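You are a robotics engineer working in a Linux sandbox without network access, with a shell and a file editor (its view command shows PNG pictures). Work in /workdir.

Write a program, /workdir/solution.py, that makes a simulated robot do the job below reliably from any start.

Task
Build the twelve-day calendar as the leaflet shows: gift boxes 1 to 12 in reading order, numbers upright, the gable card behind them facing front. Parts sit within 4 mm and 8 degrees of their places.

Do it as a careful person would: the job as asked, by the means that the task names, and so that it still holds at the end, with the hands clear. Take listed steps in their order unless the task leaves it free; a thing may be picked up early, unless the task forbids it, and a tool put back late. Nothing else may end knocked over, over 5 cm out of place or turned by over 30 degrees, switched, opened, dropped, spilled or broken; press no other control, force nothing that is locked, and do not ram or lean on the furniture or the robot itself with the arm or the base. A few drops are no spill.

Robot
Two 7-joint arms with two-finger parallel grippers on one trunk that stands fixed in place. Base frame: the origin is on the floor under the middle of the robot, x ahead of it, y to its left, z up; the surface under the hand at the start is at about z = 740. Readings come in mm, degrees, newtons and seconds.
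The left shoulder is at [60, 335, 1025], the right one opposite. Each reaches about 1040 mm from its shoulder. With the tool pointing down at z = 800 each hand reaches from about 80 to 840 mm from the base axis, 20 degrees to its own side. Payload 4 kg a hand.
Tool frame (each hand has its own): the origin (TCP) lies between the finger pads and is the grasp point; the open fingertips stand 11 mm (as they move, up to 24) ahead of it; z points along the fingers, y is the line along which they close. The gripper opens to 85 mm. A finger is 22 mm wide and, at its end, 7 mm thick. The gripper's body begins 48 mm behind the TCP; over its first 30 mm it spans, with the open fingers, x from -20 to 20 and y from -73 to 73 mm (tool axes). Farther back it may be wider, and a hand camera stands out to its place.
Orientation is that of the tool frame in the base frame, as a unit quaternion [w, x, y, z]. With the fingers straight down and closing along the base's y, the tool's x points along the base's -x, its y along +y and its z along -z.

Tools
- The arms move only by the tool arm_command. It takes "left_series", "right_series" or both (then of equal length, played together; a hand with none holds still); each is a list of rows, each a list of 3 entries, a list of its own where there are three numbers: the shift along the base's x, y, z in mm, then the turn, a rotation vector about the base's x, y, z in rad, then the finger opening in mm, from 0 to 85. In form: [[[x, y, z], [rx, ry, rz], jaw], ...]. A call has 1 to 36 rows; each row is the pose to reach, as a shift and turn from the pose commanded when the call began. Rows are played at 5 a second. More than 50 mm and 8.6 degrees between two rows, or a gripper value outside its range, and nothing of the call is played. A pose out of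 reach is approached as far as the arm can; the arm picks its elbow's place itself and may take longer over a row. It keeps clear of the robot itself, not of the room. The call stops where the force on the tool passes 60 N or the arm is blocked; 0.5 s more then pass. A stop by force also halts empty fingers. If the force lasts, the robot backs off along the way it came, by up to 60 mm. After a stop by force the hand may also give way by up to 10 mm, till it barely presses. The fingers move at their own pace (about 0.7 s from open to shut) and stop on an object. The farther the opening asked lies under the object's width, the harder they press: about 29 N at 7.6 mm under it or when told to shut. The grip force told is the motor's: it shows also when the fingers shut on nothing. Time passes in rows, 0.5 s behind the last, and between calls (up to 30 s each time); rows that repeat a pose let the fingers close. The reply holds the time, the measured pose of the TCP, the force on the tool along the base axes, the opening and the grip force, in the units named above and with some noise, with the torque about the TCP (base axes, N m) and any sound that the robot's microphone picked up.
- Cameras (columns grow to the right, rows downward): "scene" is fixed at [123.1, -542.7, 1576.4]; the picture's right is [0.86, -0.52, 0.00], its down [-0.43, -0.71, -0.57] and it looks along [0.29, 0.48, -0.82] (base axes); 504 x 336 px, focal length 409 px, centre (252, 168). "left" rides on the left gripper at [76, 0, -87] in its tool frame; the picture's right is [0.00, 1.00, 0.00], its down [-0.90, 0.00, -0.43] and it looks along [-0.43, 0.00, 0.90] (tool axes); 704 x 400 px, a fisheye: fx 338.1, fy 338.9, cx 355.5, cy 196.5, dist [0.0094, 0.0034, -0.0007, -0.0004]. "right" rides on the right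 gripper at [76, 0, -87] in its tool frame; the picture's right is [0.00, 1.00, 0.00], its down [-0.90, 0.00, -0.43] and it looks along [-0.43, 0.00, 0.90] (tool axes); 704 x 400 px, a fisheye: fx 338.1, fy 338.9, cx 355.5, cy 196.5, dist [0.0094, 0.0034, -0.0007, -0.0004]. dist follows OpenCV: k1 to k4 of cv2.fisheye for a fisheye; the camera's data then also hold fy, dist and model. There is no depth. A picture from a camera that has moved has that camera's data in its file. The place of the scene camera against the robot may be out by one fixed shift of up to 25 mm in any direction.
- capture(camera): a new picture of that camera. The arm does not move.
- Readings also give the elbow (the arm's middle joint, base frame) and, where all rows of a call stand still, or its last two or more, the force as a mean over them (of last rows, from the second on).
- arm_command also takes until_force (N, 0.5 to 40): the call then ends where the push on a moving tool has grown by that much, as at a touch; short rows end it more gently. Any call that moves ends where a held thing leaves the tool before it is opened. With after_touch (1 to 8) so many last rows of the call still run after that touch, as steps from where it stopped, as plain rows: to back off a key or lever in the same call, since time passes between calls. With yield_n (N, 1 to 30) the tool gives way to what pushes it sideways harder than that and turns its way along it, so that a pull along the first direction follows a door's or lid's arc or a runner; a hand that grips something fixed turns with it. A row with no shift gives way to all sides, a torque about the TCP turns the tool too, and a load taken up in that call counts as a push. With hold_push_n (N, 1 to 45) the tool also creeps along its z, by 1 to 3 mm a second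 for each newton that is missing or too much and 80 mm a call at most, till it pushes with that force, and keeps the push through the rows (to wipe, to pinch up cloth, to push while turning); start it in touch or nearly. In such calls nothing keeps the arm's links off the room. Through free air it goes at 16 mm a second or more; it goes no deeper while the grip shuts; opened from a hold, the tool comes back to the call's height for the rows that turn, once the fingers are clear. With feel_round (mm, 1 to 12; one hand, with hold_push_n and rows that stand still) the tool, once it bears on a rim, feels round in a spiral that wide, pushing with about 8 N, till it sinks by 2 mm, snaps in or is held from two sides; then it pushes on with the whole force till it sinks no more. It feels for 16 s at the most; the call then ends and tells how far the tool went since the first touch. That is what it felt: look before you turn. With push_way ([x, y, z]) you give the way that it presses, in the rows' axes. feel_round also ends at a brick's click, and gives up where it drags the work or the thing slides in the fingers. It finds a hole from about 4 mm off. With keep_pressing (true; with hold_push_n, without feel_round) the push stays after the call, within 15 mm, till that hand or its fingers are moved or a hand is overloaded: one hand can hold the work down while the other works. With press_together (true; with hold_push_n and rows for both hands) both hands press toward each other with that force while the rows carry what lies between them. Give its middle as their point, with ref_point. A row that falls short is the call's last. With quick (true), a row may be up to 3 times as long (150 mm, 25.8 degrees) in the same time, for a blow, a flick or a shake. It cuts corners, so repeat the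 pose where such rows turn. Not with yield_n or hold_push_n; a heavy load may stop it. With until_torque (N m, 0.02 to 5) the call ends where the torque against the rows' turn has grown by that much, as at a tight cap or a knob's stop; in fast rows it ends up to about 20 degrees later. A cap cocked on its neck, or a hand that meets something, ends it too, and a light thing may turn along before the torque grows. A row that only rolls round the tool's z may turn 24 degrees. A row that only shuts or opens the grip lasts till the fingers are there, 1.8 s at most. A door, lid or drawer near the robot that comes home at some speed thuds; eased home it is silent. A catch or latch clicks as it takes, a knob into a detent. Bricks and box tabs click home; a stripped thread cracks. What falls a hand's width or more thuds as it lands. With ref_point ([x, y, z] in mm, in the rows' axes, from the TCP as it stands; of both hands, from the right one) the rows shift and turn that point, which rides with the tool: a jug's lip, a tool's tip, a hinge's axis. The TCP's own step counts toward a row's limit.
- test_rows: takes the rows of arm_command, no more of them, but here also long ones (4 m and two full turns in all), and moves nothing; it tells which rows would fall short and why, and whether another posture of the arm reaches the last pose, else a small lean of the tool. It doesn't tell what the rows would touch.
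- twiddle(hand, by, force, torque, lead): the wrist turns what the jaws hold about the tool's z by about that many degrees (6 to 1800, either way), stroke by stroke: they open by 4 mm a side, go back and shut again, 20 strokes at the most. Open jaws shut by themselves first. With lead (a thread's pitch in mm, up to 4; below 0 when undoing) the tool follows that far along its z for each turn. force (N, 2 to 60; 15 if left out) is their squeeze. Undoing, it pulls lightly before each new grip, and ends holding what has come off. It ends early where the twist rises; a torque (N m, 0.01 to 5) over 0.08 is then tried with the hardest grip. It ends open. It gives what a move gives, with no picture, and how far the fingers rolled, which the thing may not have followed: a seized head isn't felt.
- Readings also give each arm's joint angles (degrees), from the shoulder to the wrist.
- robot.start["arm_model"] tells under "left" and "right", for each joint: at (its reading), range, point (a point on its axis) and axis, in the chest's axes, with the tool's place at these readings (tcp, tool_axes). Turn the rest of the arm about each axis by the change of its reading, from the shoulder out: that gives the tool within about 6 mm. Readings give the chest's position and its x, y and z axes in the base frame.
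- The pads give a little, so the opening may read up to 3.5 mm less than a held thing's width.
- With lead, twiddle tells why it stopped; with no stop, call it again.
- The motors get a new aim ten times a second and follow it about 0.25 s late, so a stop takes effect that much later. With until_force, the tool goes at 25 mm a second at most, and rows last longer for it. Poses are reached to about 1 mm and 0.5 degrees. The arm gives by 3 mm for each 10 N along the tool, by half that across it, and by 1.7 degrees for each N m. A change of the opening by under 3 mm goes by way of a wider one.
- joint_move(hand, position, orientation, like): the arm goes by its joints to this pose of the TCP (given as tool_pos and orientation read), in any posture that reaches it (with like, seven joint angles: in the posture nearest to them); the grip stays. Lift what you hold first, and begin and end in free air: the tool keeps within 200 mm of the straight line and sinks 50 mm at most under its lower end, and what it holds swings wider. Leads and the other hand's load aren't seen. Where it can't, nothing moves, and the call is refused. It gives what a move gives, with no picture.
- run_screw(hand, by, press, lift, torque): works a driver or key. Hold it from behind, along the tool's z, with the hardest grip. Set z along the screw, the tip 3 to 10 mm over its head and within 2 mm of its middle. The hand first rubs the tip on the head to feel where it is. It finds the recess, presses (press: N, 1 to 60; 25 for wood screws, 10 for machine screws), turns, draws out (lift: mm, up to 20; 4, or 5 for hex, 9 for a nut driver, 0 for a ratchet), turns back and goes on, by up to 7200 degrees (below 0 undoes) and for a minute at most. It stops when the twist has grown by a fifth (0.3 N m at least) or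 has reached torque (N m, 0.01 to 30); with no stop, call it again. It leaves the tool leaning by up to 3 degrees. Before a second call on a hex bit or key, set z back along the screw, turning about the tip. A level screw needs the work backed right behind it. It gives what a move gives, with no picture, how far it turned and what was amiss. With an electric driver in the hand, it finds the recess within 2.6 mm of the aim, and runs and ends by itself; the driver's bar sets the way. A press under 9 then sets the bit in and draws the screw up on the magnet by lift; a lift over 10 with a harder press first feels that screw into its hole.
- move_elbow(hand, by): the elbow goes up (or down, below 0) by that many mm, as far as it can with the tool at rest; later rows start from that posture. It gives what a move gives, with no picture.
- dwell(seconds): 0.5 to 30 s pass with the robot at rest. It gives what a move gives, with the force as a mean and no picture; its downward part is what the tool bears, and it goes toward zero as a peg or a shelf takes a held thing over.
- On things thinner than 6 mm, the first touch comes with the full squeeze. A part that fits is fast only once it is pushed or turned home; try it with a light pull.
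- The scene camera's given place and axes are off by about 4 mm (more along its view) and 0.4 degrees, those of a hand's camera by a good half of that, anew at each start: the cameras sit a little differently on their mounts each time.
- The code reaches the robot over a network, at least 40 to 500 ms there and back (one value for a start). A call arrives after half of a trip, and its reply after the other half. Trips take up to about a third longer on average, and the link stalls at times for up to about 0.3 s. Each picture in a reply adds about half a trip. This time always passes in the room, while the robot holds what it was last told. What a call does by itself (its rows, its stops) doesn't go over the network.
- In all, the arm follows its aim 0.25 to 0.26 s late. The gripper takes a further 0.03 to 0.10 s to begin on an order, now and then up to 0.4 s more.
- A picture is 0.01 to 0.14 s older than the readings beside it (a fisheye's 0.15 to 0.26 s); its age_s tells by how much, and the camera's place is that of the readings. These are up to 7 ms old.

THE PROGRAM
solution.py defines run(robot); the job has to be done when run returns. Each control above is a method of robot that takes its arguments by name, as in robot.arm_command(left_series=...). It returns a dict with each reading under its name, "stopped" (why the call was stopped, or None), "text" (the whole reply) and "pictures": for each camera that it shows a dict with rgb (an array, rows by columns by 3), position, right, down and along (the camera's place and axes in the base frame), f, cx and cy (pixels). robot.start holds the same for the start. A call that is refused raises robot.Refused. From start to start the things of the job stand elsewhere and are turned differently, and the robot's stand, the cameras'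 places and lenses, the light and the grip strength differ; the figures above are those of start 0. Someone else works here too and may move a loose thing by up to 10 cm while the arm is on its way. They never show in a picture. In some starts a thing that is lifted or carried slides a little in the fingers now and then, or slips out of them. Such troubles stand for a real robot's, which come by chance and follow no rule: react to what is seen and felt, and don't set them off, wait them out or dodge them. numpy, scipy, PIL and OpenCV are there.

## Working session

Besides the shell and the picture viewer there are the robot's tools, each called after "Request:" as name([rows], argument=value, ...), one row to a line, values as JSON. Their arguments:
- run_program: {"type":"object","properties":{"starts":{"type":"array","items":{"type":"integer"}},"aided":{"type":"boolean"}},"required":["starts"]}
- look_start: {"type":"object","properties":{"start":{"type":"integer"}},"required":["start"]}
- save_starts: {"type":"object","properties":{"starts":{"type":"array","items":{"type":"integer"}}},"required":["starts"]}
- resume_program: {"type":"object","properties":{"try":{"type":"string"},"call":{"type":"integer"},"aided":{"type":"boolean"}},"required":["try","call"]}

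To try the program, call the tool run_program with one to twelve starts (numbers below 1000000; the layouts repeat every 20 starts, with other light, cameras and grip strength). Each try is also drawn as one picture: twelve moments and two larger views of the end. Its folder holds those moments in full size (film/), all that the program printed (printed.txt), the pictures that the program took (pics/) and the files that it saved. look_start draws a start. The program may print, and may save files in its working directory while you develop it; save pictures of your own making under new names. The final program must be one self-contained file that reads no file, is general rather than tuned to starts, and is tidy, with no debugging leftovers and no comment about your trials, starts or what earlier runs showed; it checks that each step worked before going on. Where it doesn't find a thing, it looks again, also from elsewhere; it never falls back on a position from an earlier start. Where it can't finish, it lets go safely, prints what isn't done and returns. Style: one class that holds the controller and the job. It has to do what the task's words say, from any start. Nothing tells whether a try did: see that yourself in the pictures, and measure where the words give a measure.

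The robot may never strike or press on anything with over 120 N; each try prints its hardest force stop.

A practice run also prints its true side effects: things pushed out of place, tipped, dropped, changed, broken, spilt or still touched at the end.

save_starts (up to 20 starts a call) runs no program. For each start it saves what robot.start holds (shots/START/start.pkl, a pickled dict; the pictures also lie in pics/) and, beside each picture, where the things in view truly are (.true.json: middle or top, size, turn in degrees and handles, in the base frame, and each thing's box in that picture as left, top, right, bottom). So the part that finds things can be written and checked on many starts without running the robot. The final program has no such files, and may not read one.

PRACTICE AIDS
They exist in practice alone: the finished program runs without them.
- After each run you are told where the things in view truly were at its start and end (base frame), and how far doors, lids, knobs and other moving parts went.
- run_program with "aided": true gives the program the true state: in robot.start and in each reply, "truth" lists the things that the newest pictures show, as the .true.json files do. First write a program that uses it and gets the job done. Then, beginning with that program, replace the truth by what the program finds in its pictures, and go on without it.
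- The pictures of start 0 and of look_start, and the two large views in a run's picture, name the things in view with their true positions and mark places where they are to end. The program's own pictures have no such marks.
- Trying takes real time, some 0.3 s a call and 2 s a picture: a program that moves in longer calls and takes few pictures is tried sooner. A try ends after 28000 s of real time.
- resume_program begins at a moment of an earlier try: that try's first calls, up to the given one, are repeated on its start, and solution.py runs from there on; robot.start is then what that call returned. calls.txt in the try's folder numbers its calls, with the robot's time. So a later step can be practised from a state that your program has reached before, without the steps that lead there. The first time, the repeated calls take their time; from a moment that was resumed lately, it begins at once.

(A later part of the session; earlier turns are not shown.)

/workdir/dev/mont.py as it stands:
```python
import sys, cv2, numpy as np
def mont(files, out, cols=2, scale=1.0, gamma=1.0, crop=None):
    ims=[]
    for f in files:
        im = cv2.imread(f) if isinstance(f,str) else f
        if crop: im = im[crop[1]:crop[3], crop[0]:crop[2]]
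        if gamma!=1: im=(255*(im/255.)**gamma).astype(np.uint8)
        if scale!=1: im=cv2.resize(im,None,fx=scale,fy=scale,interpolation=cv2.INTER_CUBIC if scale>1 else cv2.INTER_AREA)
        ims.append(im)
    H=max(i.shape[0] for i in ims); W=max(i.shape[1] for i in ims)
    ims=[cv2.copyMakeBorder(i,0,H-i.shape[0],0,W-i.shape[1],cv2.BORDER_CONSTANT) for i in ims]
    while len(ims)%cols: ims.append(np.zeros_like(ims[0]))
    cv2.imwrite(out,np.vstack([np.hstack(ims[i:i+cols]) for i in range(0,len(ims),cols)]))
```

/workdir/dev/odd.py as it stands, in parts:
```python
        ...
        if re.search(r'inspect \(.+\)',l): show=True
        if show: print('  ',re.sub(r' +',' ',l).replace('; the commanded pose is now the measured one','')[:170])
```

Request:
run_program(starts=[40,41,42,43,45,46,48,49,50,53,56,57], aided=true)

```text
start 40: the program ran to its end; ended at 663 s after 305 calls; force stops 0; side effects: none; picture: runs/015_start40/film.png
truly, at the start (base frame, mm): calendar frame middle [521.0, -61.0, 764.0], turned -89.0 degrees; long divider middle [500.0, 194.0, 773.0], turned -89.0 degrees; long divider middle [550.0, 194.0, 773.0], turned -89.0 degrees; short divider middle [350.0, 191.0, 773.0], turned -89.0 degrees; short divider middle [400.0, 192.0, 773.0], turned -89.0 degrees; short divider middle [450.0, 193.0, 773.0], turned -89.0 degrees; gable card middle [600.0, 195.0, 812.0], turned -89.0 degrees; gift box middle [599.0, -315.0, 769.0], turned -94.0 degrees; gift box middle [440.0, -398.0, 769.0], turned -89.0 degrees; gift box middle [367.0, -113.0, 769.0], turned 91.0 degrees; gift box middle [519.0, -316.0, 769.0], turned -90.0 degrees; gift box middle [353.0, -264.0, 769.0], turned -85.0 degrees; gift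 box middle [438.0, -238.0, 769.0], turned -91.0 degrees; gift box middle [600.0, -395.0, 769.0], turned -176.0 degrees; gift box middle [520.0, -396.0, 769.0], turned -92.0 degrees; gift box middle [439.0, -318.0, 769.0], turned -87.0 degrees
truly, at the end (base frame, mm): calendar frame middle [517.0, 12.0, 764.0], turned -89.0 degrees; long divider middle [535.0, 12.0, 767.0], turned -89.0 degrees; long divider middle [486.0, 11.0, 767.0], turned -89.0 degrees; short divider middle [512.0, -37.0, 767.0], turned 1.0 degrees; short divider middle [511.0, 12.0, 767.0], turned -179.0 degrees; short divider middle [510.0, 61.0, 767.0], turned -179.0 degrees; gable card middle [597.0, 199.0, 812.0], turned -89.0 degrees; gift box middle [557.0, 36.0, 790.0], turned -89.0 degrees; gift box middle [440.0, -397.0, 769.0], turned -89.0 degrees; gift box middle [367.0, -113.0, 769.0], turned 91.0 degrees; gift box middle [528.0, -127.0, 769.0], turned -97.0 degrees; gift box middle [511.0, 83.0, 775.0], turned -89.0 degrees; gift box middle [438.0, -237.0, 769.0], turned -91.0 degrees; gift box middle [549.0, -285.0, 767.0], turned -134.0 degrees; gift box middle [511.0, -62.0, 775.0], turned -89.0 degrees; gift box middle [461.0, 84.0, 775.0], turned -91.0 degrees
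Stopped: enough. Not done: box 10, box 11, box 12, gable card

start 41: the program ran to its end; ended at 498 s after 247 calls; force stops 0; side effects: none; picture: runs/015_start41/film.png
truly, at the start (base frame, mm): calendar frame middle [636.0, 125.0, 764.0], turned -89.0 degrees; long divider middle [615.0, 380.0, 773.0], turned -89.0 degrees; long divider middle [665.0, 381.0, 773.0], turned -89.0 degrees; short divider middle [465.0, 377.0, 773.0], turned -89.0 degrees; short divider middle [515.0, 378.0, 773.0], turned -89.0 degrees; short divider middle [565.0, 379.0, 773.0], turned -89.0 degrees; gable card middle [715.0, 382.0, 812.0], turned -89.0 degrees; gift box middle [727.0, -117.0, 769.0], turned 178.0 degrees; gift box middle [556.0, -211.0, 769.0], turned -89.0 degrees; gift box middle [466.0, 62.0, 769.0], turned 6.0 degrees; gift box middle [634.0, -130.0, 769.0], turned -90.0 degrees; gift box middle [485.0, -77.0, 769.0], turned 155.0 degrees; gift box middle [553.0, -51.0, 769.0], turned -91.0 degrees; gift box middle [716.0, -208.0, 769.0], turned -176.0 degrees; gift box middle [636.0, -210.0, 769.0], turned -92.0 degrees; gift box middle [554.0, -131.0, 769.0], turned -87.0 degrees
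truly, at the end (base frame, mm): calendar frame middle [637.0, 128.0, 764.0], turned -89.0 degrees; long divider middle [655.0, 128.0, 767.0], turned -89.0 degrees; long divider middle [606.0, 127.0, 767.0], turned -89.0 degrees; short divider middle [631.0, 79.0, 767.0], turned -179.0 degrees; short divider middle [631.0, 128.0, 767.0], turned -179.0 degrees; short divider middle [630.0, 176.0, 767.0], turned -179.0 degrees; gable card middle [710.0, 381.0, 812.0], turned -89.0 degrees; gift box middle [680.0, 201.0, 790.0], turned -89.0 degrees; gift box middle [556.0, -211.0, 769.0], turned -89.0 degrees; gift box middle [618.0, 129.0, 805.0], turned -95.0 degrees; gift box middle [647.0, -110.0, 767.0], turned -100.0 degrees; gift box middle [485.0, -77.0, 769.0], turned 155.0 degrees; gift box middle [553.0, -53.0, 769.0], turned -91.0 degrees; gift box middle [716.0, -208.0, 769.0], turned -176.0 degrees; gift box middle [636.0, -210.0, 769.0], turned -92.0 degrees; gift box middle [580.0, 200.0, 775.0], turned -89.0 degrees
Stopped: enough. Not done: box 10, box 11, box 12, gable card

start 42: the program ran to its end; ended at 582 s after 303 calls; force stops 0; side effects: none; picture: runs/015_start42/film.png
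truly, at the start (base frame, mm): calendar frame middle [623.0, 77.0, 764.0], turned -89.0 degrees; long divider middle [604.0, 331.0, 773.0], turned -89.0 degrees; long divider middle [654.0, 332.0, 773.0], turned -89.0 degrees; short divider middle [454.0, 330.0, 773.0], turned -89.0 degrees; short divider middle [504.0, 330.0, 773.0], turned -89.0 degrees; short divider middle [554.0, 331.0, 773.0], turned -89.0 degrees; gable card middle [704.0, 332.0, 812.0], turned -89.0 degrees; gift box middle [699.0, -178.0, 769.0], turned -94.0 degrees; gift box middle [541.0, -275.0, 769.0], turned -143.0 degrees; gift box middle [462.0, -6.0, 769.0], turned 62.0 degrees; gift box middle [619.0, -179.0, 769.0], turned -90.0 degrees; gift box middle [453.0, -125.0, 769.0], turned -85.0 degrees; gift box middle [538.0, -99.0, 769.0], turned -91.0 degrees; gift box middle [690.0, -256.0, 769.0], turned 24.0 degrees; gift box middle [620.0, -259.0, 769.0], turned -92.0 degrees; gift box middle [539.0, -179.0, 769.0], turned -87.0 degrees
truly, at the end (base frame, mm): calendar frame middle [623.0, 79.0, 764.0], turned -89.0 degrees; long divider middle [641.0, 80.0, 767.0], turned -89.0 degrees; long divider middle [593.0, 79.0, 767.0], turned -89.0 degrees; short divider middle [618.0, 30.0, 767.0], turned -179.0 degrees; short divider middle [617.0, 80.0, 767.0], turned -179.0 degrees; short divider middle [617.0, 128.0, 767.0], turned -179.0 degrees; gable card middle [708.0, 333.0, 812.0], turned -89.0 degrees; gift box middle [664.0, 154.0, 775.0], turned -89.0 degrees; gift box middle [658.0, 77.0, 805.0], turned -93.0 degrees; gift box middle [462.0, -6.0, 769.0], turned 62.0 degrees; gift box middle [667.0, 7.0, 775.0], turned -89.0 degrees; gift box middle [604.0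, 122.0, 805.0], turned -89.0 degrees; gift box middle [538.0, -99.0, 769.0], turned -91.0 degrees; gift box middle [690.0, -256.0, 769.0], turned 24.0 degrees; gift box middle [621.0, -51.0, 791.0], turned -89.0 degrees; gift box middle [539.0, -179.0, 769.0], turned -87.0 degrees
Stopped: enough. Not done: box 10, box 11, box 12, gable card

start 43: the program ran to its end; ended at 211 s after 109 calls; force stops 0; side effects: none; picture: runs/015_start43/film.png
truly, at the start (base frame, mm): calendar frame middle [561.0, -53.0, 764.0], turned 103.0 degrees; long divider middle [569.0, 189.0, 773.0], turned -93.0 degrees; long divider middle [619.0, 187.0, 773.0], turned -93.0 degrees; short divider middle [420.0, 196.0, 773.0], turned -93.0 degrees; short divider middle [470.0, 194.0, 773.0], turned -93.0 degrees; short divider middle [520.0, 191.0, 773.0], turned -93.0 degrees; gable card middle [669.0, 184.0, 812.0], turned -93.0 degrees; gift box middle [636.0, -325.0, 769.0], turned -98.0 degrees; gift box middle [472.0, -397.0, 769.0], turned -93.0 degrees; gift box middle [400.0, -119.0, 769.0], turned 2.0 degrees; gift box middle [571.0, -313.0, 769.0], turned 1.0 degrees; gift box middle [394.0, -258.0, 769.0], turned -89.0 degrees; gift box middle [480.0, -237.0, 769.0], turned -95.0 degrees; gift box middle [632.0, -405.0, 769.0], turned -180.0 degrees; gift box middle [557.0, -382.0, 769.0], turned 132.0 degrees; gift box middle [479.0, -298.0, 769.0], turned 70.0 degrees
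truly, at the end (base frame, mm): calendar frame middle [562.0, -52.0, 764.0], turned 103.0 degrees; long divider middle [544.0, -57.0, 767.0], turned -77.0 degrees; long divider middle [597.0, -5.0, 786.0], turned -80.0 degrees; short divider middle [416.0, 196.0, 773.0], turned -93.0 degrees; short divider middle [466.0, 194.0, 773.0], turned -93.0 degrees; short divider middle [516.0, 191.0, 773.0], turned -93.0 degrees; gable card middle [670.0, 184.0, 812.0], turned -93.0 degrees; gift box middle [636.0, -325.0, 769.0], turned -98.0 degrees; gift box middle [472.0, -397.0, 769.0], turned -93.0 degrees; gift box middle [400.0, -119.0, 769.0], turned 2.0 degrees; gift box middle [571.0, -313.0, 769.0], turned 1.0 degrees; gift box middle [394.0, -258.0, 769.0], turned -89.0 degrees; gift box middle [480.0, -237.0, 769.0], turned -95.0 degrees; gift box middle [632.0, -405.0, 769.0], turned -180.0 degrees; gift box middle [557.0, -382.0, 769.0], turned 132.0 degrees; gift box middle [479.0, -298.0, 769.0], turned 70.0 degrees
Stopped: a long divider could not be taken from the rack. Not done: front long divider, short divider 1, short divider 2, short divider 3, box 1, box 2, box 3, box 4, box 5, box 6, box 7, box 8, box 9, box 10, box 11, box 12, gable card

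start 45: the program ran to its end; ended at 637 s after 302 calls; force stops 0; side effects: none; picture: runs/015_start45/film.png
truly, at the start (base frame, mm): calendar frame middle [583.0, -14.0, 764.0], turned -89.0 degrees; long divider middle [561.0, 241.0, 773.0], turned -89.0 degrees; long divider middle [611.0, 242.0, 773.0], turned -89.0 degrees; short divider middle [411.0, 237.0, 773.0], turned -89.0 degrees; short divider middle [461.0, 239.0, 773.0], turned -89.0 degrees; short divider middle [511.0, 240.0, 773.0], turned -89.0 degrees; gable card middle [661.0, 243.0, 812.0], turned -89.0 degrees; gift box middle [663.0, -267.0, 769.0], turned -94.0 degrees; gift box middle [505.0, -351.0, 769.0], turned -89.0 degrees; gift box middle [413.0, -78.0, 769.0], turned 6.0 degrees; gift box middle [568.0, -259.0, 769.0], turned -124.0 degrees; gift box middle [417.0, -218.0, 769.0], turned -85.0 degrees; gift box middle [501.0, -191.0, 769.0], turned -91.0 degrees; gift box middle [665.0, -347.0, 769.0], turned -176.0 degrees; gift box middle [585.0, -349.0, 769.0], turned -92.0 degrees; gift box middle [503.0, -271.0, 769.0], turned -87.0 degrees
truly, at the end (base frame, mm): calendar frame middle [633.0, 120.0, 764.0], turned -98.0 degrees; long divider middle [651.0, 118.0, 767.0], turned -98.0 degrees; long divider middle [603.0, 124.0, 767.0], turned -98.0 degrees; short divider middle [620.0, 72.0, 767.0], turned 172.0 degrees; short divider middle [627.0, 121.0, 767.0], turned 172.0 degrees; short divider middle [634.0, 169.0, 767.0], turned 172.0 degrees; gable card middle [669.0, 317.0, 812.0], turned -84.0 degrees; gift box middle [673.0, -116.0, 767.0], turned -111.0 degrees; gift box middle [572.0, 49.0, 803.0], turned 35.0 degrees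; gift box middle [639.0, 90.0, 805.0], turned -83.0 degrees; gift box middle [621.0, -147.0, 767.0], turned -108.0 degrees; gift box middle [488.0, -88.0, 769.0], turned -84.0 degrees; gift box middle [501.0, -190.0, 769.0], turned -91.0 degrees; gift box middle [665.0, -347.0, 769.0], turned -176.0 degrees; gift box middle [585.0, -348.0, 769.0], turned -92.0 degrees; gift box middle [505.0, -270.0, 769.0], turned -87.0 degrees
Stopped: enough. Not done: box 10, box 11, box 12, gable card

start 46: the program ran to its end; ended at 797 s after 381 calls; force stops 0; side effects: none; picture: runs/015_start46/film.png
truly, at the start (base frame, mm): calendar frame middle [577.0, 68.0, 764.0], turned -92.0 degrees; long divider middle [568.0, 323.0, 773.0], turned -92.0 degrees; long divider middle [618.0, 322.0, 773.0], turned -92.0 degrees; short divider middle [418.0, 327.0, 773.0], turned -92.0 degrees; short divider middle [468.0, 326.0, 773.0], turned -92.0 degrees; short divider middle [518.0, 325.0, 773.0], turned -92.0 degrees; gable card middle [668.0, 321.0, 812.0], turned -92.0 degrees; gift box middle [644.0, -189.0, 769.0], turned -97.0 degrees; gift box middle [482.0, -264.0, 769.0], turned -92.0 degrees; gift box middle [402.0, -20.0, 769.0], turned 76.0 degrees; gift box middle [564.0, -187.0, 769.0], turned -93.0 degrees; gift box middle [401.0, -127.0, 769.0], turned -88.0 degrees; gift box middle [486.0, -105.0, 769.0], turned -94.0 degrees; gift box middle [642.0, -269.0, 769.0], turned -179.0 degrees; gift box middle [547.0, -253.0, 769.0], turned -55.0 degrees; gift box middle [484.0, -184.0, 769.0], turned -90.0 degrees
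truly, at the end (base frame, mm): calendar frame middle [578.0, 67.0, 764.0], turned -91.0 degrees; long divider middle [597.0, 67.0, 767.0], turned -91.0 degrees; long divider middle [548.0, 68.0, 767.0], turned -91.0 degrees; short divider middle [571.0, 19.0, 767.0], turned 179.0 degrees; short divider middle [572.0, 68.0, 767.0], turned 179.0 degrees; short divider middle [573.0, 116.0, 767.0], turned 179.0 degrees; gable card middle [662.0, 321.0, 812.0], turned -92.0 degrees; gift box middle [623.0, 139.0, 775.0], turned -91.0 degrees; gift box middle [526.0, -142.0, 767.0], turned -153.0 degrees; gift box middle [621.0, 43.0, 775.0], turned -91.0 degrees; gift box middle [619.0, -154.0, 767.0], turned -74.0 degrees; gift box middle [573.0, 140.0, 775.0], turned -91.0 degrees; gift box middle [561.0, 67.0, 805.0], turned -91.0 degrees; gift box middle [642.0, -269.0, 769.0], turned -179.0 degrees; gift box middle [571.0, -6.0, 775.0], turned -91.0 degrees; gift box middle [458.0, -131.0, 767.0], turned -94.0 degrees
Stopped: enough. Not done: box 10, box 11, box 12, gable card

start 48: the program ran to its end; ended at 168 s after 81 calls; force stops 0; side effects: none; picture: runs/015_start48/film.png
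truly, at the start (base frame, mm): calendar frame middle [622.0, 21.0, 764.0], turned -89.0 degrees; long divider middle [601.0, 276.0, 773.0], turned -89.0 degrees; long divider middle [651.0, 277.0, 773.0], turned -89.0 degrees; short divider middle [451.0, 273.0, 773.0], turned -89.0 degrees; short divider middle [501.0, 274.0, 773.0], turned -89.0 degrees; short divider middle [551.0, 275.0, 773.0], turned -89.0 degrees; gable card middle [701.0, 278.0, 812.0], turned -89.0 degrees; gift box middle [693.0, -237.0, 769.0], turned 154.0 degrees; gift box middle [543.0, -315.0, 769.0], turned -89.0 degrees; gift box middle [445.0, -107.0, 769.0], turned -170.0 degrees; gift box middle [621.0, -234.0, 769.0], turned -90.0 degrees; gift box middle [455.0, -182.0, 769.0], turned -85.0 degrees; gift box middle [540.0, -155.0, 769.0], turned -91.0 degrees; gift box middle [703.0, -312.0, 769.0], turned -176.0 degrees; gift box middle [608.0, -330.0, 769.0], turned -137.0 degrees; gift box middle [541.0, -235.0, 769.0], turned -87.0 degrees
truly, at the end (base frame, mm): calendar frame middle [623.0, 21.0, 764.0], turned -89.0 degrees; long divider middle [641.0, 22.0, 767.0], turned -89.0 degrees; long divider middle [606.0, 84.0, 789.0], turned -89.0 degrees; short divider middle [449.0, 273.0, 773.0], turned -89.0 degrees; short divider middle [499.0, 274.0, 773.0], turned -89.0 degrees; short divider middle [549.0, 275.0, 773.0], turned -89.0 degrees; gable card middle [699.0, 278.0, 812.0], turned -89.0 degrees; gift box middle [693.0, -237.0, 769.0], turned 154.0 degrees; gift box middle [543.0, -315.0, 769.0], turned -89.0 degrees; gift box middle [445.0, -107.0, 769.0], turned -170.0 degrees; gift box middle [621.0, -234.0, 769.0], turned -90.0 degrees; gift box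 middle [455.0, -182.0, 769.0], turned -85.0 degrees; gift box middle [540.0, -155.0, 769.0], turned -91.0 degrees; gift box middle [703.0, -312.0, 769.0], turned -176.0 degrees; gift box middle [608.0, -330.0, 769.0], turned -137.0 degrees; gift box middle [541.0, -235.0, 769.0], turned -87.0 degrees
Stopped: a long divider could not be taken from the rack. Not done: front long divider, short divider 1, short divider 2, short divider 3, box 1, box 2, box 3, box 4, box 5, box 6, box 7, box 8, box 9, box 10, box 11, box 12, gable card

start 49: the program ran to its end; ended at 575 s after 301 calls; force stops 0; side effects: none; picture: runs/015_start49/film.png
truly, at the start (base frame, mm): calendar frame middle [564.0, 58.0, 764.0], turned 2.0 degrees; long divider middle [546.0, 261.0, 773.0], turned -88.0 degrees; long divider middle [596.0, 262.0, 773.0], turned -88.0 degrees; short divider middle [396.0, 255.0, 773.0], turned -88.0 degrees; short divider middle [446.0, 257.0, 773.0], turned -88.0 degrees; short divider middle [496.0, 259.0, 773.0], turned -88.0 degrees; gable card middle [646.0, 264.0, 812.0], turned -88.0 degrees; gift box middle [654.0, -246.0, 769.0], turned -93.0 degrees; gift box middle [497.0, -332.0, 769.0], turned -88.0 degrees; gift box middle [391.0, -87.0, 769.0], turned -42.0 degrees; gift box middle [574.0, -249.0, 769.0], turned -89.0 degrees; gift box middle [407.0, -200.0, 769.0], turned -84.0 degrees; gift box middle [491.0, -172.0, 769.0], turned -90.0 degrees; gift box middle [657.0, -326.0, 769.0], turned -175.0 degrees; gift box middle [577.0, -329.0, 769.0], turned -91.0 degrees; gift box middle [494.0, -252.0, 769.0], turned -86.0 degrees
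truly, at the end (base frame, mm): calendar frame middle [564.0, 59.0, 764.0], turned 2.0 degrees; long divider middle [563.0, 77.0, 767.0], turned -178.0 degrees; long divider middle [565.0, 28.0, 767.0], turned -178.0 degrees; short divider middle [613.0, 54.0, 767.0], turned -88.0 degrees; short divider middle [565.0, 53.0, 767.0], turned -88.0 degrees; short divider middle [516.0, 51.0, 767.0], turned -88.0 degrees; gable card middle [644.0, 264.0, 812.0], turned -88.0 degrees; gift box middle [490.0, 100.0, 775.0], turned 2.0 degrees; gift box middle [541.0, 55.0, 791.0], turned 2.0 degrees; gift box middle [492.0, 0.0, 802.0], turned -38.0 degrees; gift box middle [636.0, 105.0, 775.0], turned 2.0 degrees; gift box middle [407.0, -200.0, 769.0], turned -84.0 degrees; gift box middle [491.0, -172.0, 769.0], turned -90.0 degrees; gift box middle [621.0, -230.0, 767.0], turned -110.0 degrees; gift box middle [638.0, 52.0, 790.0], turned 2.0 degrees; gift box middle [494.0, -252.0, 769.0], turned -86.0 degrees
Stopped: enough. Not done: box 10, box 11, box 12, gable card

start 50: the program ran to its end; ended at 752 s after 396 calls; force stops 0; side effects: none; picture: runs/015_start50/film.png
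truly, at the start (base frame, mm): calendar frame middle [550.0, -69.0, 764.0], turned 0.0 degrees; long divider middle [497.0, 182.0, 773.0], turned -87.0 degrees; long divider middle [547.0, 184.0, 773.0], turned -87.0 degrees; short divider middle [348.0, 176.0, 773.0], turned -87.0 degrees; short divider middle [398.0, 178.0, 773.0], turned -87.0 degrees; short divider middle [448.0, 180.0, 773.0], turned -87.0 degrees; gable card middle [597.0, 187.0, 812.0], turned -87.0 degrees; gift box middle [610.0, -323.0, 769.0], turned -92.0 degrees; gift box middle [453.0, -410.0, 769.0], turned -87.0 degrees; gift box middle [356.0, -139.0, 769.0], turned 8.0 degrees; gift box middle [544.0, -327.0, 769.0], turned 9.0 degrees; gift box middle [363.0, -279.0, 769.0], turned -83.0 degrees; gift box middle [446.0, -250.0, 769.0], turned -89.0 degrees; gift box middle [613.0, -403.0, 769.0], turned -174.0 degrees; gift box middle [533.0, -407.0, 769.0], turned -90.0 degrees; gift box middle [466.0, -315.0, 769.0], turned 103.0 degrees
truly, at the end (base frame, mm): calendar frame middle [628.0, 37.0, 762.0], turned 1.0 degrees; long divider middle [628.0, 56.0, 765.0], turned -179.0 degrees; long divider middle [629.0, 7.0, 765.0], turned -179.0 degrees; short divider middle [678.0, 32.0, 764.0], turned -89.0 degrees; short divider middle [628.0, 31.0, 765.0], turned -89.0 degrees; short divider middle [579.0, 31.0, 766.0], turned -89.0 degrees; gable card middle [598.0, 204.0, 812.0], turned -89.0 degrees; gift box middle [554.0, 80.0, 775.0], turned 1.0 degrees; gift box middle [610.0, 35.0, 799.0], turned -2.0 degrees; gift box middle [654.0, 82.0, 774.0], turned 1.0 degrees; gift box middle [655.0, -13.0, 798.0], turned 40.0 degrees; gift box middle [555.0, 31.0, 775.0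], turned 2.0 degrees; gift box middle [557.0, -16.0, 791.0], turned 1.0 degrees; gift box middle [614.0, -404.0, 769.0], turned -174.0 degrees; gift box middle [701.0, 32.0, 772.0], turned 0.0 degrees; gift box middle [531.0, -116.0, 767.0], turned -4.0 degrees
Stopped: enough. Not done: box 10, box 11, box 12, gable card

start 53: the program ran to its end; ended at 589 s after 299 calls; force stops 0; side effects: none; picture: runs/015_start53/film.png
truly, at the start (base frame, mm): calendar frame middle [480.0, 28.0, 764.0], turned -92.0 degrees; long divider middle [471.0, 284.0, 773.0], turned -92.0 degrees; long divider middle [521.0, 282.0, 773.0], turned -92.0 degrees; short divider middle [321.0, 288.0, 773.0], turned -92.0 degrees; short divider middle [371.0, 286.0, 773.0], turned -92.0 degrees; short divider middle [421.0, 285.0, 773.0], turned -92.0 degrees; gable card middle [571.0, 281.0, 812.0], turned -92.0 degrees; gift box middle [538.0, -243.0, 769.0], turned 10.0 degrees; gift box middle [385.0, -304.0, 769.0], turned -92.0 degrees; gift box middle [290.0, -98.0, 769.0], turned -68.0 degrees; gift box middle [467.0, -226.0, 769.0], turned -93.0 degrees; gift box middle [304.0, -167.0, 769.0], turned -88.0 degrees; gift box middle [389.0, -144.0, 769.0], turned -94.0 degrees; gift box middle [545.0, -309.0, 769.0], turned -179.0 degrees; gift box middle [465.0, -306.0, 769.0], turned -95.0 degrees; gift box middle [367.0, -236.0, 769.0], turned -71.0 degrees
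truly, at the end (base frame, mm): calendar frame middle [480.0, 26.0, 764.0], turned -91.0 degrees; long divider middle [498.0, 25.0, 767.0], turned -91.0 degrees; long divider middle [450.0, 26.0, 767.0], turned -91.0 degrees; short divider middle [473.0, -23.0, 767.0], turned 179.0 degrees; short divider middle [474.0, 26.0, 767.0], turned 179.0 degrees; short divider middle [475.0, 75.0, 767.0], turned 179.0 degrees; gable card middle [572.0, 281.0, 812.0], turned -92.0 degrees; gift box middle [522.0, 1.0, 801.0], turned -45.0 degrees; gift box middle [385.0, -304.0, 769.0], turned -92.0 degrees; gift box middle [290.0, -98.0, 769.0], turned -68.0 degrees; gift box middle [467.0, -226.0, 769.0], turned -93.0 degrees; gift box middle [476.0, 100.0, 775.0], turned -91.0 degrees; gift box middle [475.0, 51.0, 775.0], turned -91.0 degrees; gift box middle [545.0, -309.0, 769.0], turned -179.0 degrees; gift box middle [473.0, -46.0, 775.0], turned -91.0 degrees; gift box middle [427.0, 101.0, 775.0], turned -91.0 degrees
Stopped: enough. Not done: box 10, box 11, box 12, gable card

start 56: the program ran to its end; ended at 699 s after 371 calls; force stops 0; side effects: none; picture: runs/015_start56/film.png
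truly, at the start (base frame, mm): calendar frame middle [631.0, 7.0, 764.0], turned 80.0 degrees; long divider middle [607.0, 251.0, 773.0], turned -91.0 degrees; long divider middle [657.0, 250.0, 773.0], turned -91.0 degrees; short divider middle [457.0, 253.0, 773.0], turned -91.0 degrees; short divider middle [507.0, 253.0, 773.0], turned -91.0 degrees; short divider middle [557.0, 252.0, 773.0], turned -91.0 degrees; gable card middle [707.0, 250.0, 812.0], turned -91.0 degrees; gift box middle [689.0, -260.0, 769.0], turned -96.0 degrees; gift box middle [528.0, -338.0, 769.0], turned -91.0 degrees; gift box middle [440.0, -45.0, 769.0], turned 49.0 degrees; gift box middle [602.0, -253.0, 769.0], turned 83.0 degrees; gift box middle [445.0, -201.0, 769.0], turned -87.0 degrees; gift box middle [521.0, -161.0, 769.0], turned -69.0 degrees; gift box middle [688.0, -340.0, 769.0], turned -178.0 degrees; gift box middle [607.0, -352.0, 769.0], turned 179.0 degrees; gift box middle [529.0, -258.0, 769.0], turned -89.0 degrees
truly, at the end (base frame, mm): calendar frame middle [631.0, 10.0, 764.0], turned 80.0 degrees; long divider middle [613.0, 14.0, 767.0], turned -100.0 degrees; long divider middle [661.0, 5.0, 767.0], turned -100.0 degrees; short divider middle [646.0, 57.0, 767.0], turned 170.0 degrees; short divider middle [637.0, 9.0, 767.0], turned 170.0 degrees; short divider middle [629.0, -39.0, 767.0], turned 170.0 degrees; gable card middle [711.0, 249.0, 812.0], turned -91.0 degrees; gift box middle [620.0, -139.0, 769.0], turned 0.0 degrees; gift box middle [577.0, -55.0, 790.0], turned 80.0 degrees; gift box middle [594.0, 41.0, 775.0], turned 80.0 degrees; gift box middle [568.0, -124.0, 767.0], turned 86.0 degrees; gift box middle [445.0, -201.0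, 769.0], turned -87.0 degrees; gift box middle [568.0, -107.0, 812.0], turned -13.0 degrees; gift box middle [641.0, 32.0, 775.0], turned 79.0 degrees; gift box middle [653.0, 82.0, 802.0], turned 113.0 degrees; gift box middle [629.0, -128.0, 815.0], turned 26.0 degrees
Stopped: enough. Not done: box 10, box 11, box 12, gable card

start 57: the program ran to its end; ended at 853 s after 480 calls; force stops 0; side effects: none; picture: runs/015_start57/film.png
truly, at the start (base frame, mm): calendar frame middle [527.0, 160.0, 764.0], turned 165.0 degrees; long divider middle [500.0, 394.0, 773.0], turned -89.0 degrees; long divider middle [550.0, 395.0, 773.0], turned -89.0 degrees; short divider middle [350.0, 390.0, 773.0], turned -89.0 degrees; short divider middle [400.0, 391.0, 773.0], turned -89.0 degrees; short divider middle [450.0, 393.0, 773.0], turned -89.0 degrees; gable card middle [600.0, 396.0, 812.0], turned -89.0 degrees; gift box middle [601.0, -114.0, 769.0], turned -94.0 degrees; gift box middle [443.0, -198.0, 769.0], turned -89.0 degrees; gift box middle [334.0, 14.0, 769.0], turned 118.0 degrees; gift box middle [505.0, -132.0, 769.0], turned 24.0 degrees; gift box middle [355.0, -65.0, 769.0], turned -85.0 degrees; gift box middle [440.0, -38.0, 769.0], turned -91.0 degrees; gift box middle [603.0, -194.0, 769.0], turned -176.0 degrees; gift box middle [523.0, -196.0, 769.0], turned -92.0 degrees; gift box middle [433.0, -136.0, 769.0], turned 75.0 degrees
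truly, at the end (base frame, mm): calendar frame middle [529.0, 195.0, 764.0], turned 165.0 degrees; long divider middle [524.0, 177.0, 767.0], turned 165.0 degrees; long divider middle [537.0, 225.0, 767.0], turned 165.0 degrees; short divider middle [483.0, 213.0, 767.0], turned -105.0 degrees; short divider middle [530.0, 201.0, 767.0], turned -105.0 degrees; short divider middle [577.0, 188.0, 767.0], turned -105.0 degrees; gable card middle [602.0, 396.0, 812.0], turned -89.0 degrees; gift box middle [672.0, 119.0, 765.0], turned 80.0 degrees; gift box middle [471.0, -89.0, 767.0], turned -114.0 degrees; gift box middle [494.0, 160.0, 775.0], turned 165.0 degrees; gift box middle [554.0, -132.0, 767.0], turned -54.0 degrees; gift box middle [602.0, 182.0, 775.0], turned 163.0 degrees; gift box middle [564.0, 228.0, 804.0], turned 87.0 degrees; gift box middle [505.0, 207.0, 775.0], turned 165.0 degrees; gift box middle [467.0, 84.0, 767.0], turned 162.0 degrees; gift box middle [587.0, 176.0, 821.0], turned 149.0 degrees
Stopped: enough. Not done: box 10, box 11, box 12, gable card
```

```bash
cd /workdir; grep -H "LANDED\|FORCED\|!!\|Error" runs/015_*/out.txt | sed 's/runs.015_start//; s/.out.txt//; s/; the commanded pose is now the measured one//' | grep -v FORCED | cut -c1-190; for s in 43 48; do sed -n '/set_plate 4/,$p' runs/015_start$s/out.txt | cut -c1-200 | head -30; done
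```

```text
40:#129 314s LANDED 1 (558.00 -42.00 791.00) tilt 36 yaw -88.00 in frame [-22.5 40.2 45.0] 9
40:#157 371s LANDED 4 (537.00 -246.00 815.00) tilt 0 yaw -89.00 in frame [180.9 13.7 69.0] 9
40:#187 438s LANDED 5 (378.00 -218.00 769.00) tilt 0 yaw -86.00 in frame [148.7 -144.5 23.0] 9
40:#217 494s LANDED 7 (549.00 -286.00 767.00) tilt 90 yaw -137.00 in frame [220.8 24.3 21.0] 9
40:#248 553s LANDED 8 (518.00 -397.00 769.00) tilt 0 yaw -93.00 in frame [330.9 -9.8 23.0] 9
40:#283 622s LANDED 9 (446.00 -121.00 769.00) tilt 0 yaw -90.00 in frame [130.9 -72.5 23.0] 9
41:#134 295s LANDED 1 (680.00 201.00 790.00) tilt 50 yaw -89.00 in frame [-72.9 45.5 44.0] 9
41:#159 339s LANDED 3 (594.00 85.00 805.00) tilt 0 yaw -52.00 in frame [41.6 -42.6 59.0] 9
41:#189 395s LANDED 4 (647.00 -110.00 767.00) tilt 90 yaw -99.00 in frame [237.5 7.0 21.0] 9
41:#225 462s LANDED 9 (562.00 -9.00 769.00) tilt 0 yaw -91.00 in frame [135.0 -76.2 23.0] 9
42:   !! #88 arm_command stopped in row 2 (left hand): the held thing left the tool [[508.1, 329.4, 830.1], [320.8, -378.4, 1030.4]]
42:   !! #96 arm_command stopped in row 2 (left hand): the held thing left the tool [[505.1, 329.9, 830.2], [321.1, -378.3, 1030.4]]
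42:#165 338s LANDED 1 (493.00 51.00 769.00) tilt 0 yaw -91.00 in frame [25.6 -130.1 23.0] 9
42:#197 387s LANDED 2 (658.00 76.00 805.00) tilt 0 yaw -93.00 in frame [3.1 35.1 59.0] 9
42:#225 436s LANDED 4 (619.00 -179.00 769.00) tilt 0 yaw -91.00 in frame [257.5 -7.9 23.0] 9
42:#256 490s LANDED 5 (604.00 122.00 805.00) tilt 0 yaw -89.00 in frame [-43.6 -18.5 59.0] 9
42:#284 541s LANDED 8 (621.00 -51.00 791.00) tilt 42 yaw -89.00 in frame [129.6 -3.7 45.0] 9
43:   !! #53 arm_command heard: thud | stopped in row 9 (left hand): the held thing left the tool [[605.5, -107.3, 844.0], [318.8, -378.8, 1031.6]]
45:#140 313s LANDED 1 (647.00 -140.00 794.00) tilt 41 yaw -93.00 in frame [127.3 59.8 48.0] 9
45:#167 367s LANDED 2 (566.00 -167.00 815.00) tilt 0 yaw -88.00 in frame [152.7 -21.7 69.0] 9
45:#196 426s LANDED 3 (596.00 -40.00 805.00) tilt 0 yaw -75.00 in frame [26.4 10.8 59.0] 9
45:#225 488s LANDED 4 (621.00 -147.00 767.00) tilt 90 yaw -98.00 in frame [133.8 33.7 21.0] 9
45:#258 551s LANDED 5 (488.00 -88.00 769.00) tilt 0 yaw -84.00 in frame [72.2 -98.2 23.0] 9
45:#262 556s Error box 5 could not be set in
45:#275 588s LANDED 9 (502.00 -271.00 769.00) tilt 0 yaw -87.00 in frame [255.5 -87.8 23.0] 9
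45:#294 618s Error box 9 could not be brought over its place
46:   !! #70 arm_command stopped in row 1 (left hand): the held thing left the tool [[514.0, 324.2, 820.5], [320.8, -381.8, 1031.1]]
46:#137 316s LANDED 1 (643.00 -188.00 769.00) tilt 0 yaw -101.00 in frame [254.2 72.3 23.0] 9
46:#168 378s LANDED 2 (528.00 -148.00 798.00) tilt 44 yaw -97.00 in frame [216.3 -45.5 52.0] 9
46:#197 437s LANDED 3 (452.00 -7.00 769.00) tilt 0 yaw 41.00 in frame [76.8 -124.2 23.0] 9
46:#235 508s LANDED 4 (619.00 -154.00 767.00) tilt 90 yaw -74.00 in frame [220.6 46.2 21.0] 9
46:#268 576s LANDED 5 (424.00 -98.00 769.00) tilt 0 yaw -86.00 in frame [169.3 -150.1 23.0] 9
46:#302 635s LANDED 6 (561.00 67.00 805.00) tilt 0 yaw -91.00 in frame [0.9 -17.0 59.0] 9
46:#330 693s LANDED 8 (552.00 -208.00 769.00) tilt 0 yaw -62.00 in frame [276.0 -19.8 23.0] 9
46:#361 756s LANDED 9 (458.00 -131.00 767.00) tilt 90 yaw -94.00 in frame [201.3 -115.9 21.0] 9
48:   !! #53 arm_command stopped in row 10 (left hand): the held thing left the tool [[592.0, -48.5, 842.2], [320.4, -380.0, 1029.3]]
49:#129 270s LANDED 1 (578.00 -96.00 769.00) tilt 0 yaw -50.00 in frame [8.7 -155.1 23.0] 9
49:#166 333s LANDED 2 (533.00 39.00 805.00) tilt 0 yaw -9.00 in frame [-30.9 -18.4 59.0] 9
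49:#191 377s LANDED 3 (492.00 -1.00 802.00) tilt 45 yaw -38.00 in frame [-73.1 -57.1 56.0] 9
49:#219 426s LANDED 4 (603.00 -99.00 769.00) tilt 0 yaw -51.00 in frame [35.0 -158.4 23.0] 9
49:#249 476s LANDED 7 (621.00 -230.00 767.00) tilt 90 yaw -109.00 in frame [49.3 -289.6 21.0] 9
49:#283 541s LANDED 8 (638.00 52.00 790.00) tilt 39 yaw 2.00 in frame [74.1 -8.1 44.0] 9
50:#128 284s LANDED 1 (605.00 -318.00 769.00) tilt 0 yaw -94.00 in frame [51.5 -254.4 23.0] 9
50:   !! #137 arm_command stopped in row 3 (right hand): the held thing left the tool [[319.1, 467.9, 1029.8], [597.2, -297.5, 869.6]]
50:#189 376s LANDED 2 (516.00 -85.00 805.00) tilt 0 yaw -14.00 in frame [-36.9 -20.2 59.0] 9
50:#216 426s LANDED 3 (419.00 -98.00 769.00) tilt 0 yaw -4.00 in frame [-133.9 -32.8 23.0] 9
50:#254 490s LANDED 4 (647.00 -83.00 800.00) tilt 34 yaw 12.00 in frame [21.9 -52.0 54.0] 9
50:#282 544s LANDED 5 (397.00 -238.00 769.00) tilt 0 yaw -67.00 in frame [-225.8 -210.7 23.0] 9
50:#315 602s LANDED 6 (557.00 -80.00 800.00) tilt 58 yaw 33.00 in frame [-70.7 -50.8 54.0] 9
50:#343 656s LANDED 8 (574.00 -324.00 769.00) tilt 0 yaw -75.00 in frame [-47.7 -294.3 23.0] 9
50:#378 718s LANDED 9 (531.00 -116.00 767.00) tilt 90 yaw -4.00 in frame [-98.1 -152.6 21.0] 9
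53:#139 313s LANDED 1 (522.00 1.00 801.00) tilt 48 yaw -46.00 in frame [23.6 42.1 55.0] 9
53:#166 362s LANDED 5 (307.00 -160.00 769.00) tilt 0 yaw -87.00 in frame [188.7 -169.8 23.0] 9
53:#198 417s LANDED 6 (409.00 -115.00 769.00) tilt 0 yaw -94.00 in frame [142.0 -68.7 23.0] 9
53:#244 492s LANDED 8 (468.00 -290.00 769.00) tilt 0 yaw -93.00 in frame [315.1 -5.6 23.0] 9
53:#277 550s LANDED 9 (397.00 -107.00 769.00) tilt 0 yaw -95.00 in frame [134.5 -80.5 23.0] 9
56:#140 281s LANDED 1 (625.00 -169.00 815.00) tilt 0 yaw -19.00 in frame [-173.2 -21.6 69.0] 9
56:#170 346s LANDED 2 (577.00 -60.00 790.00) tilt 48 yaw 80.00 in frame [-73.6 43.6 44.0] 9
56:#199 400s LANDED 3 (511.00 -12.00 769.00) tilt 0 yaw 63.00 in frame [-37.1 116.6 23.0] 9
56:#230 451s LANDED 4 (568.00 -125.00 767.00) tilt 90 yaw 86.00 in frame [-139.8 41.0 21.0] 9
56:#261 502s LANDED 6 (568.00 -107.00 812.00) tilt 0 yaw -13.00 in frame [-122.0 44.0 66.0] 9
56:#289 549s LANDED 7 (682.00 -334.00 769.00) tilt 0 yaw 180.00 in frame [-326.7 -106.4 23.0] 9
56:#322 604s LANDED 8 (653.00 82.00 802.00) tilt 57 yaw 113.00 in frame [74.1 -8.6 56.0] 9
56:#351 658s LANDED 9 (629.00 -128.00 815.00) tilt 0 yaw 26.00 in frame [-136.9 -20.7 69.0] 9
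57:#127 270s LANDED 1 (590.00 71.00 805.00) tilt 0 yaw 177.00 in frame [-82.6 72.8 59.0] 9
57:#152 311s LANDED 2 (472.00 -90.00 767.00) tilt 90 yaw -109.00 in frame [-9.6 258.6 21.0] 9
57:#183 362s LANDED 3 (335.00 15.00 769.00) tilt 0 yaw 124.00 in frame [149.7 192.0 23.0] 9
57:#212 404s LANDED 4 (554.00 -132.00 767.00) tilt 90 yaw -44.00 in frame [-101.1 278.0 21.0] 9
57:#240 452s LANDED 5 (381.00 -39.00 769.00) tilt 0 yaw -99.00 in frame [90.0 232.7 23.0] 9
57:#269 500s LANDED 6 (550.00 116.00 805.00) tilt 75 yaw 167.00 in frame [-33.5 39.7 59.0] 9
57:#300 558s LANDED 7 (571.00 -73.00 769.00) tilt 0 yaw 172.00 in frame [-102.1 217.1 23.0] 9
57:#432 770s LANDED 8 (467.00 84.00 767.00) tilt 90 yaw 162.00 in frame [31.3 123.2 21.0] 9
57:#464 823s LANDED 9 (587.00 176.00 821.00) tilt 0 yaw 149.00 in frame [-60.4 3.0 75.0] 9
#43 96s set_plate 4 [0.0 -30.5 6.0 0.0 0.0 0.0]
#46 100s   fit_outline measure_racked [-0.1 -1.1 0.0 -0.2 0.0 0.0] 0.59
   !! #53 arm_command heard: thud | stopped in row 9 (left hand): the held thing left the tool; the commanded pose is now the measured one [[605.5, -107.3, 844.0], [318.8, -378.8, 1031.6]]
#57 119s       L ((long divider (597.00 -5.00 786.00) -80.00 11) (gable card (670.00 184.00 812.00) -93.00 5))
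#57 119s   fit_outline measure_racked [0.0 0.0 0.0 -0.0 0.0 0.0] 0.00
#57 119s search_rack
#59 121s       L ((long divider (597.00 -5.00 786.00) -80.00 11) (gable card (670.00 184.00 812.00) -93.00 5))
#61 125s       L ((long divider (597.00 -5.00 786.00) -80.00 11) (gable card (670.00 184.00 812.00) -93.00 5))
#61 125s   fit_outline <genexpr> [-11.7 2.2 0.0 3.2 0.0 0.0] 0.25
#61 125s   fit_outline <genexpr> [0.4 -9.4 0.0 3.3 0.0 0.0] 0.04
#61 125s   fit_outline <genexpr> [0.0 0.0 0.0 -0.0 0.0 0.0] 0.00
#61 125s   fit_outline <genexpr> [0.0 0.0 0.0 -0.0 0.0 0.0] 0.00
#61 125s   fit_outline <genexpr> [0.0 0.0 0.0 -0.0 0.0 0.0] 0.00
#61 125s   fit_outline <genexpr> [0.0 0.0 0.0 -0.0 0.0 0.0] 0.00
#63 129s       L ((long divider (597.00 -5.00 786.00) -80.00 11) (gable card (670.00 184.00 812.00) -93.00 5))
#65 132s       L ((long divider (597.00 -5.00 786.00) -80.00 11) (gable card (670.00 184.00 812.00) -93.00 5))
#65 132s   fit_outline <genexpr> [0.0 -0.0 0.0 -0.0 0.0 0.0] 0.00
#65 132s   fit_outline <genexpr> [2.2 4.6 0.0 0.3 0.0 0.0] 0.38
#65 132s   fit_outline <genexpr> [-0.0 -7.4 0.0 0.2 0.0 0.0] 0.17
#65 132s   fit_outline <genexpr> [0.0 0.0 0.0 -0.0 0.0 0.0] 0.00
#65 132s   fit_outline <genexpr> [0.0 0.0 0.0 -0.0 0.0 0.0] 0.00
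#65 132s   fit_outline <genexpr> [0.0 -0.0 0.0 -0.0 0.0 0.0] 0.00
#67 136s       L ((long divider (597.00 -5.00 786.00) -80.00 11) (gable card (670.00 184.00 812.00) -93.00 5))
#67 136s   fit_outline measure_racked [0.0 0.0 0.0 -0.0 0.0 0.0] 0.00
#67 136s search_rack
#69 138s       L ((long divider (597.00 -5.00 786.00) -80.00 11) (gable card (670.00 184.00 812.00) -93.00 5))
#71 142s       L ((long divider (597.00 -5.00 786.00) -80.00 11) (gable card (670.00 184.00 812.00) -93.00 5))
#71 142s   fit_outline <genexpr> [-12.3 2.8 0.0 3.3 0.0 0.0] 0.26
#71 142s   fit_outline <genexpr> [0.4 -8.9 0.0 3.3 0.0 0.0] 0.03
#71 142s   fit_outline <genexpr> [0.0 0.0 0.0 -0.0 0.0 0.0] 0.00
#43 101s set_plate 4 [0.0 -30.5 6.0 0.0 0.0 0.0]
#46 105s   fit_outline measure_racked [-0.1 -1.0 0.0 -0.1 0.0 0.0] 0.59
   !! #53 arm_command stopped in row 10 (left hand): the held thing left the tool; the commanded pose is now the measured one [[592.0, -48.5, 842.2], [320.4, -380.0, 1029.3]]
#57 125s       L ((long divider (606.00 84.00 789.00) -89.00 13))
#57 125s   fit_outline measure_racked [-0.0 0.0 0.0 -0.0 0.0 0.0] 0.00
#57 125s search_rack
#59 127s       L ((long divider (606.00 84.00 789.00) -89.00 13))
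#61 132s       L ((long divider (606.00 84.00 789.00) -89.00 13))
#61 132s   fit_outline <genexpr> [-4.4 -1.6 0.0 1.2 0.0 0.0] 0.90
#61 132s   fit_outline <genexpr> [0.0 0.0 0.0 0.0 0.0 0.0] 0.00
#61 132s   fit_outline <genexpr> [0.0 0.0 0.0 0.0 0.0 0.0] 0.00
#61 132s   fit_outline <genexpr> [0.0 0.0 0.0 0.0 0.0 0.0] 0.00
#61 132s   fit_outline <genexpr> [0.0 0.0 0.0 0.0 0.0 0.0] 0.00
#61 132s   fit_outline <genexpr> [0.0 0.0 0.0 0.0 0.0 0.0] 0.00
#63 136s       L ((long divider (606.00 84.00 789.00) -89.00 13))
#63 136s   fit_outline measure_racked [0.0 0.0 0.0 -0.0 0.0 0.0] 0.00
#63 136s search_rack
#65 138s       L ((long divider (606.00 84.00 789.00) -89.00 13))
#67 142s       L ((long divider (606.00 84.00 789.00) -89.00 13))
#67 142s   fit_outline <genexpr> [-4.3 -1.6 0.0 1.2 0.0 0.0] 0.90
#67 142s   fit_outline <genexpr> [0.0 0.0 0.0 0.0 0.0 0.0] 0.00
#67 142s   fit_outline <genexpr> [0.0 0.0 0.0 0.0 0.0 0.0] 0.00
#67 142s   fit_outline <genexpr> [0.0 0.0 0.0 0.0 0.0 0.0] 0.00
#67 142s   fit_outline <genexpr> [0.0 0.0 0.0 0.0 0.0 0.0] 0.00
#67 142s   fit_outline <genexpr> [0.0 0.0 0.0 0.0 0.0 0.0] 0.00
#69 146s       L ((long divider (606.00 84.00 789.00) -89.00 13))
#69 146s   fit_outline measure_racked [0.0 0.0 0.0 0.0 0.0 0.0] 0.00
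#69 146s search_rack
#71 148s       L ((long divider (606.00 84.00 789.00) -89.00 13))
#73 152s       L ((long divider (606.00 84.00 789.00) -89.00 13))
```

```bash
cd /workdir/dev && python3 - <<'E'
from off import *
R='/workdir/runs/'
mont([R+'015_start43/p059.png',R+'015_start43/p061.png',R+'015_start48/p059.png',R+'015_start48/p061.png',R+'015_start43/film/'+sorted(__import__('os').listdir(R+'015_start43/film'))[-1],R+'015_start48/film/'+sorted(__import__('os').listdir(R+'015_start48/film'))[-1]],'/workdir/view/m.png',2,1,.8)
E
grep -h -A0 "^4[6-9] \|^5[0-4] " ../runs/015_start43/calls.txt; grep -h "^8[2-9] " ../runs/015_start42/calls.txt
```

```text
46 100.4 s capture
47 104.5 s arm_command
48 105.5 s arm_command
49 107.5 s arm_command
50 109.1 s arm_command
51 110.4 s arm_command
52 111.6 s arm_command
53 114.4 s arm_command
54 115.4 s arm_command
82 178.7 s capture
83 182.7 s arm_command
84 183.8 s arm_command
85 185.8 s arm_command
86 187.5 s arm_command
87 188.9 s arm_command
88 189.9 s arm_command
89 190.1 s capture
```

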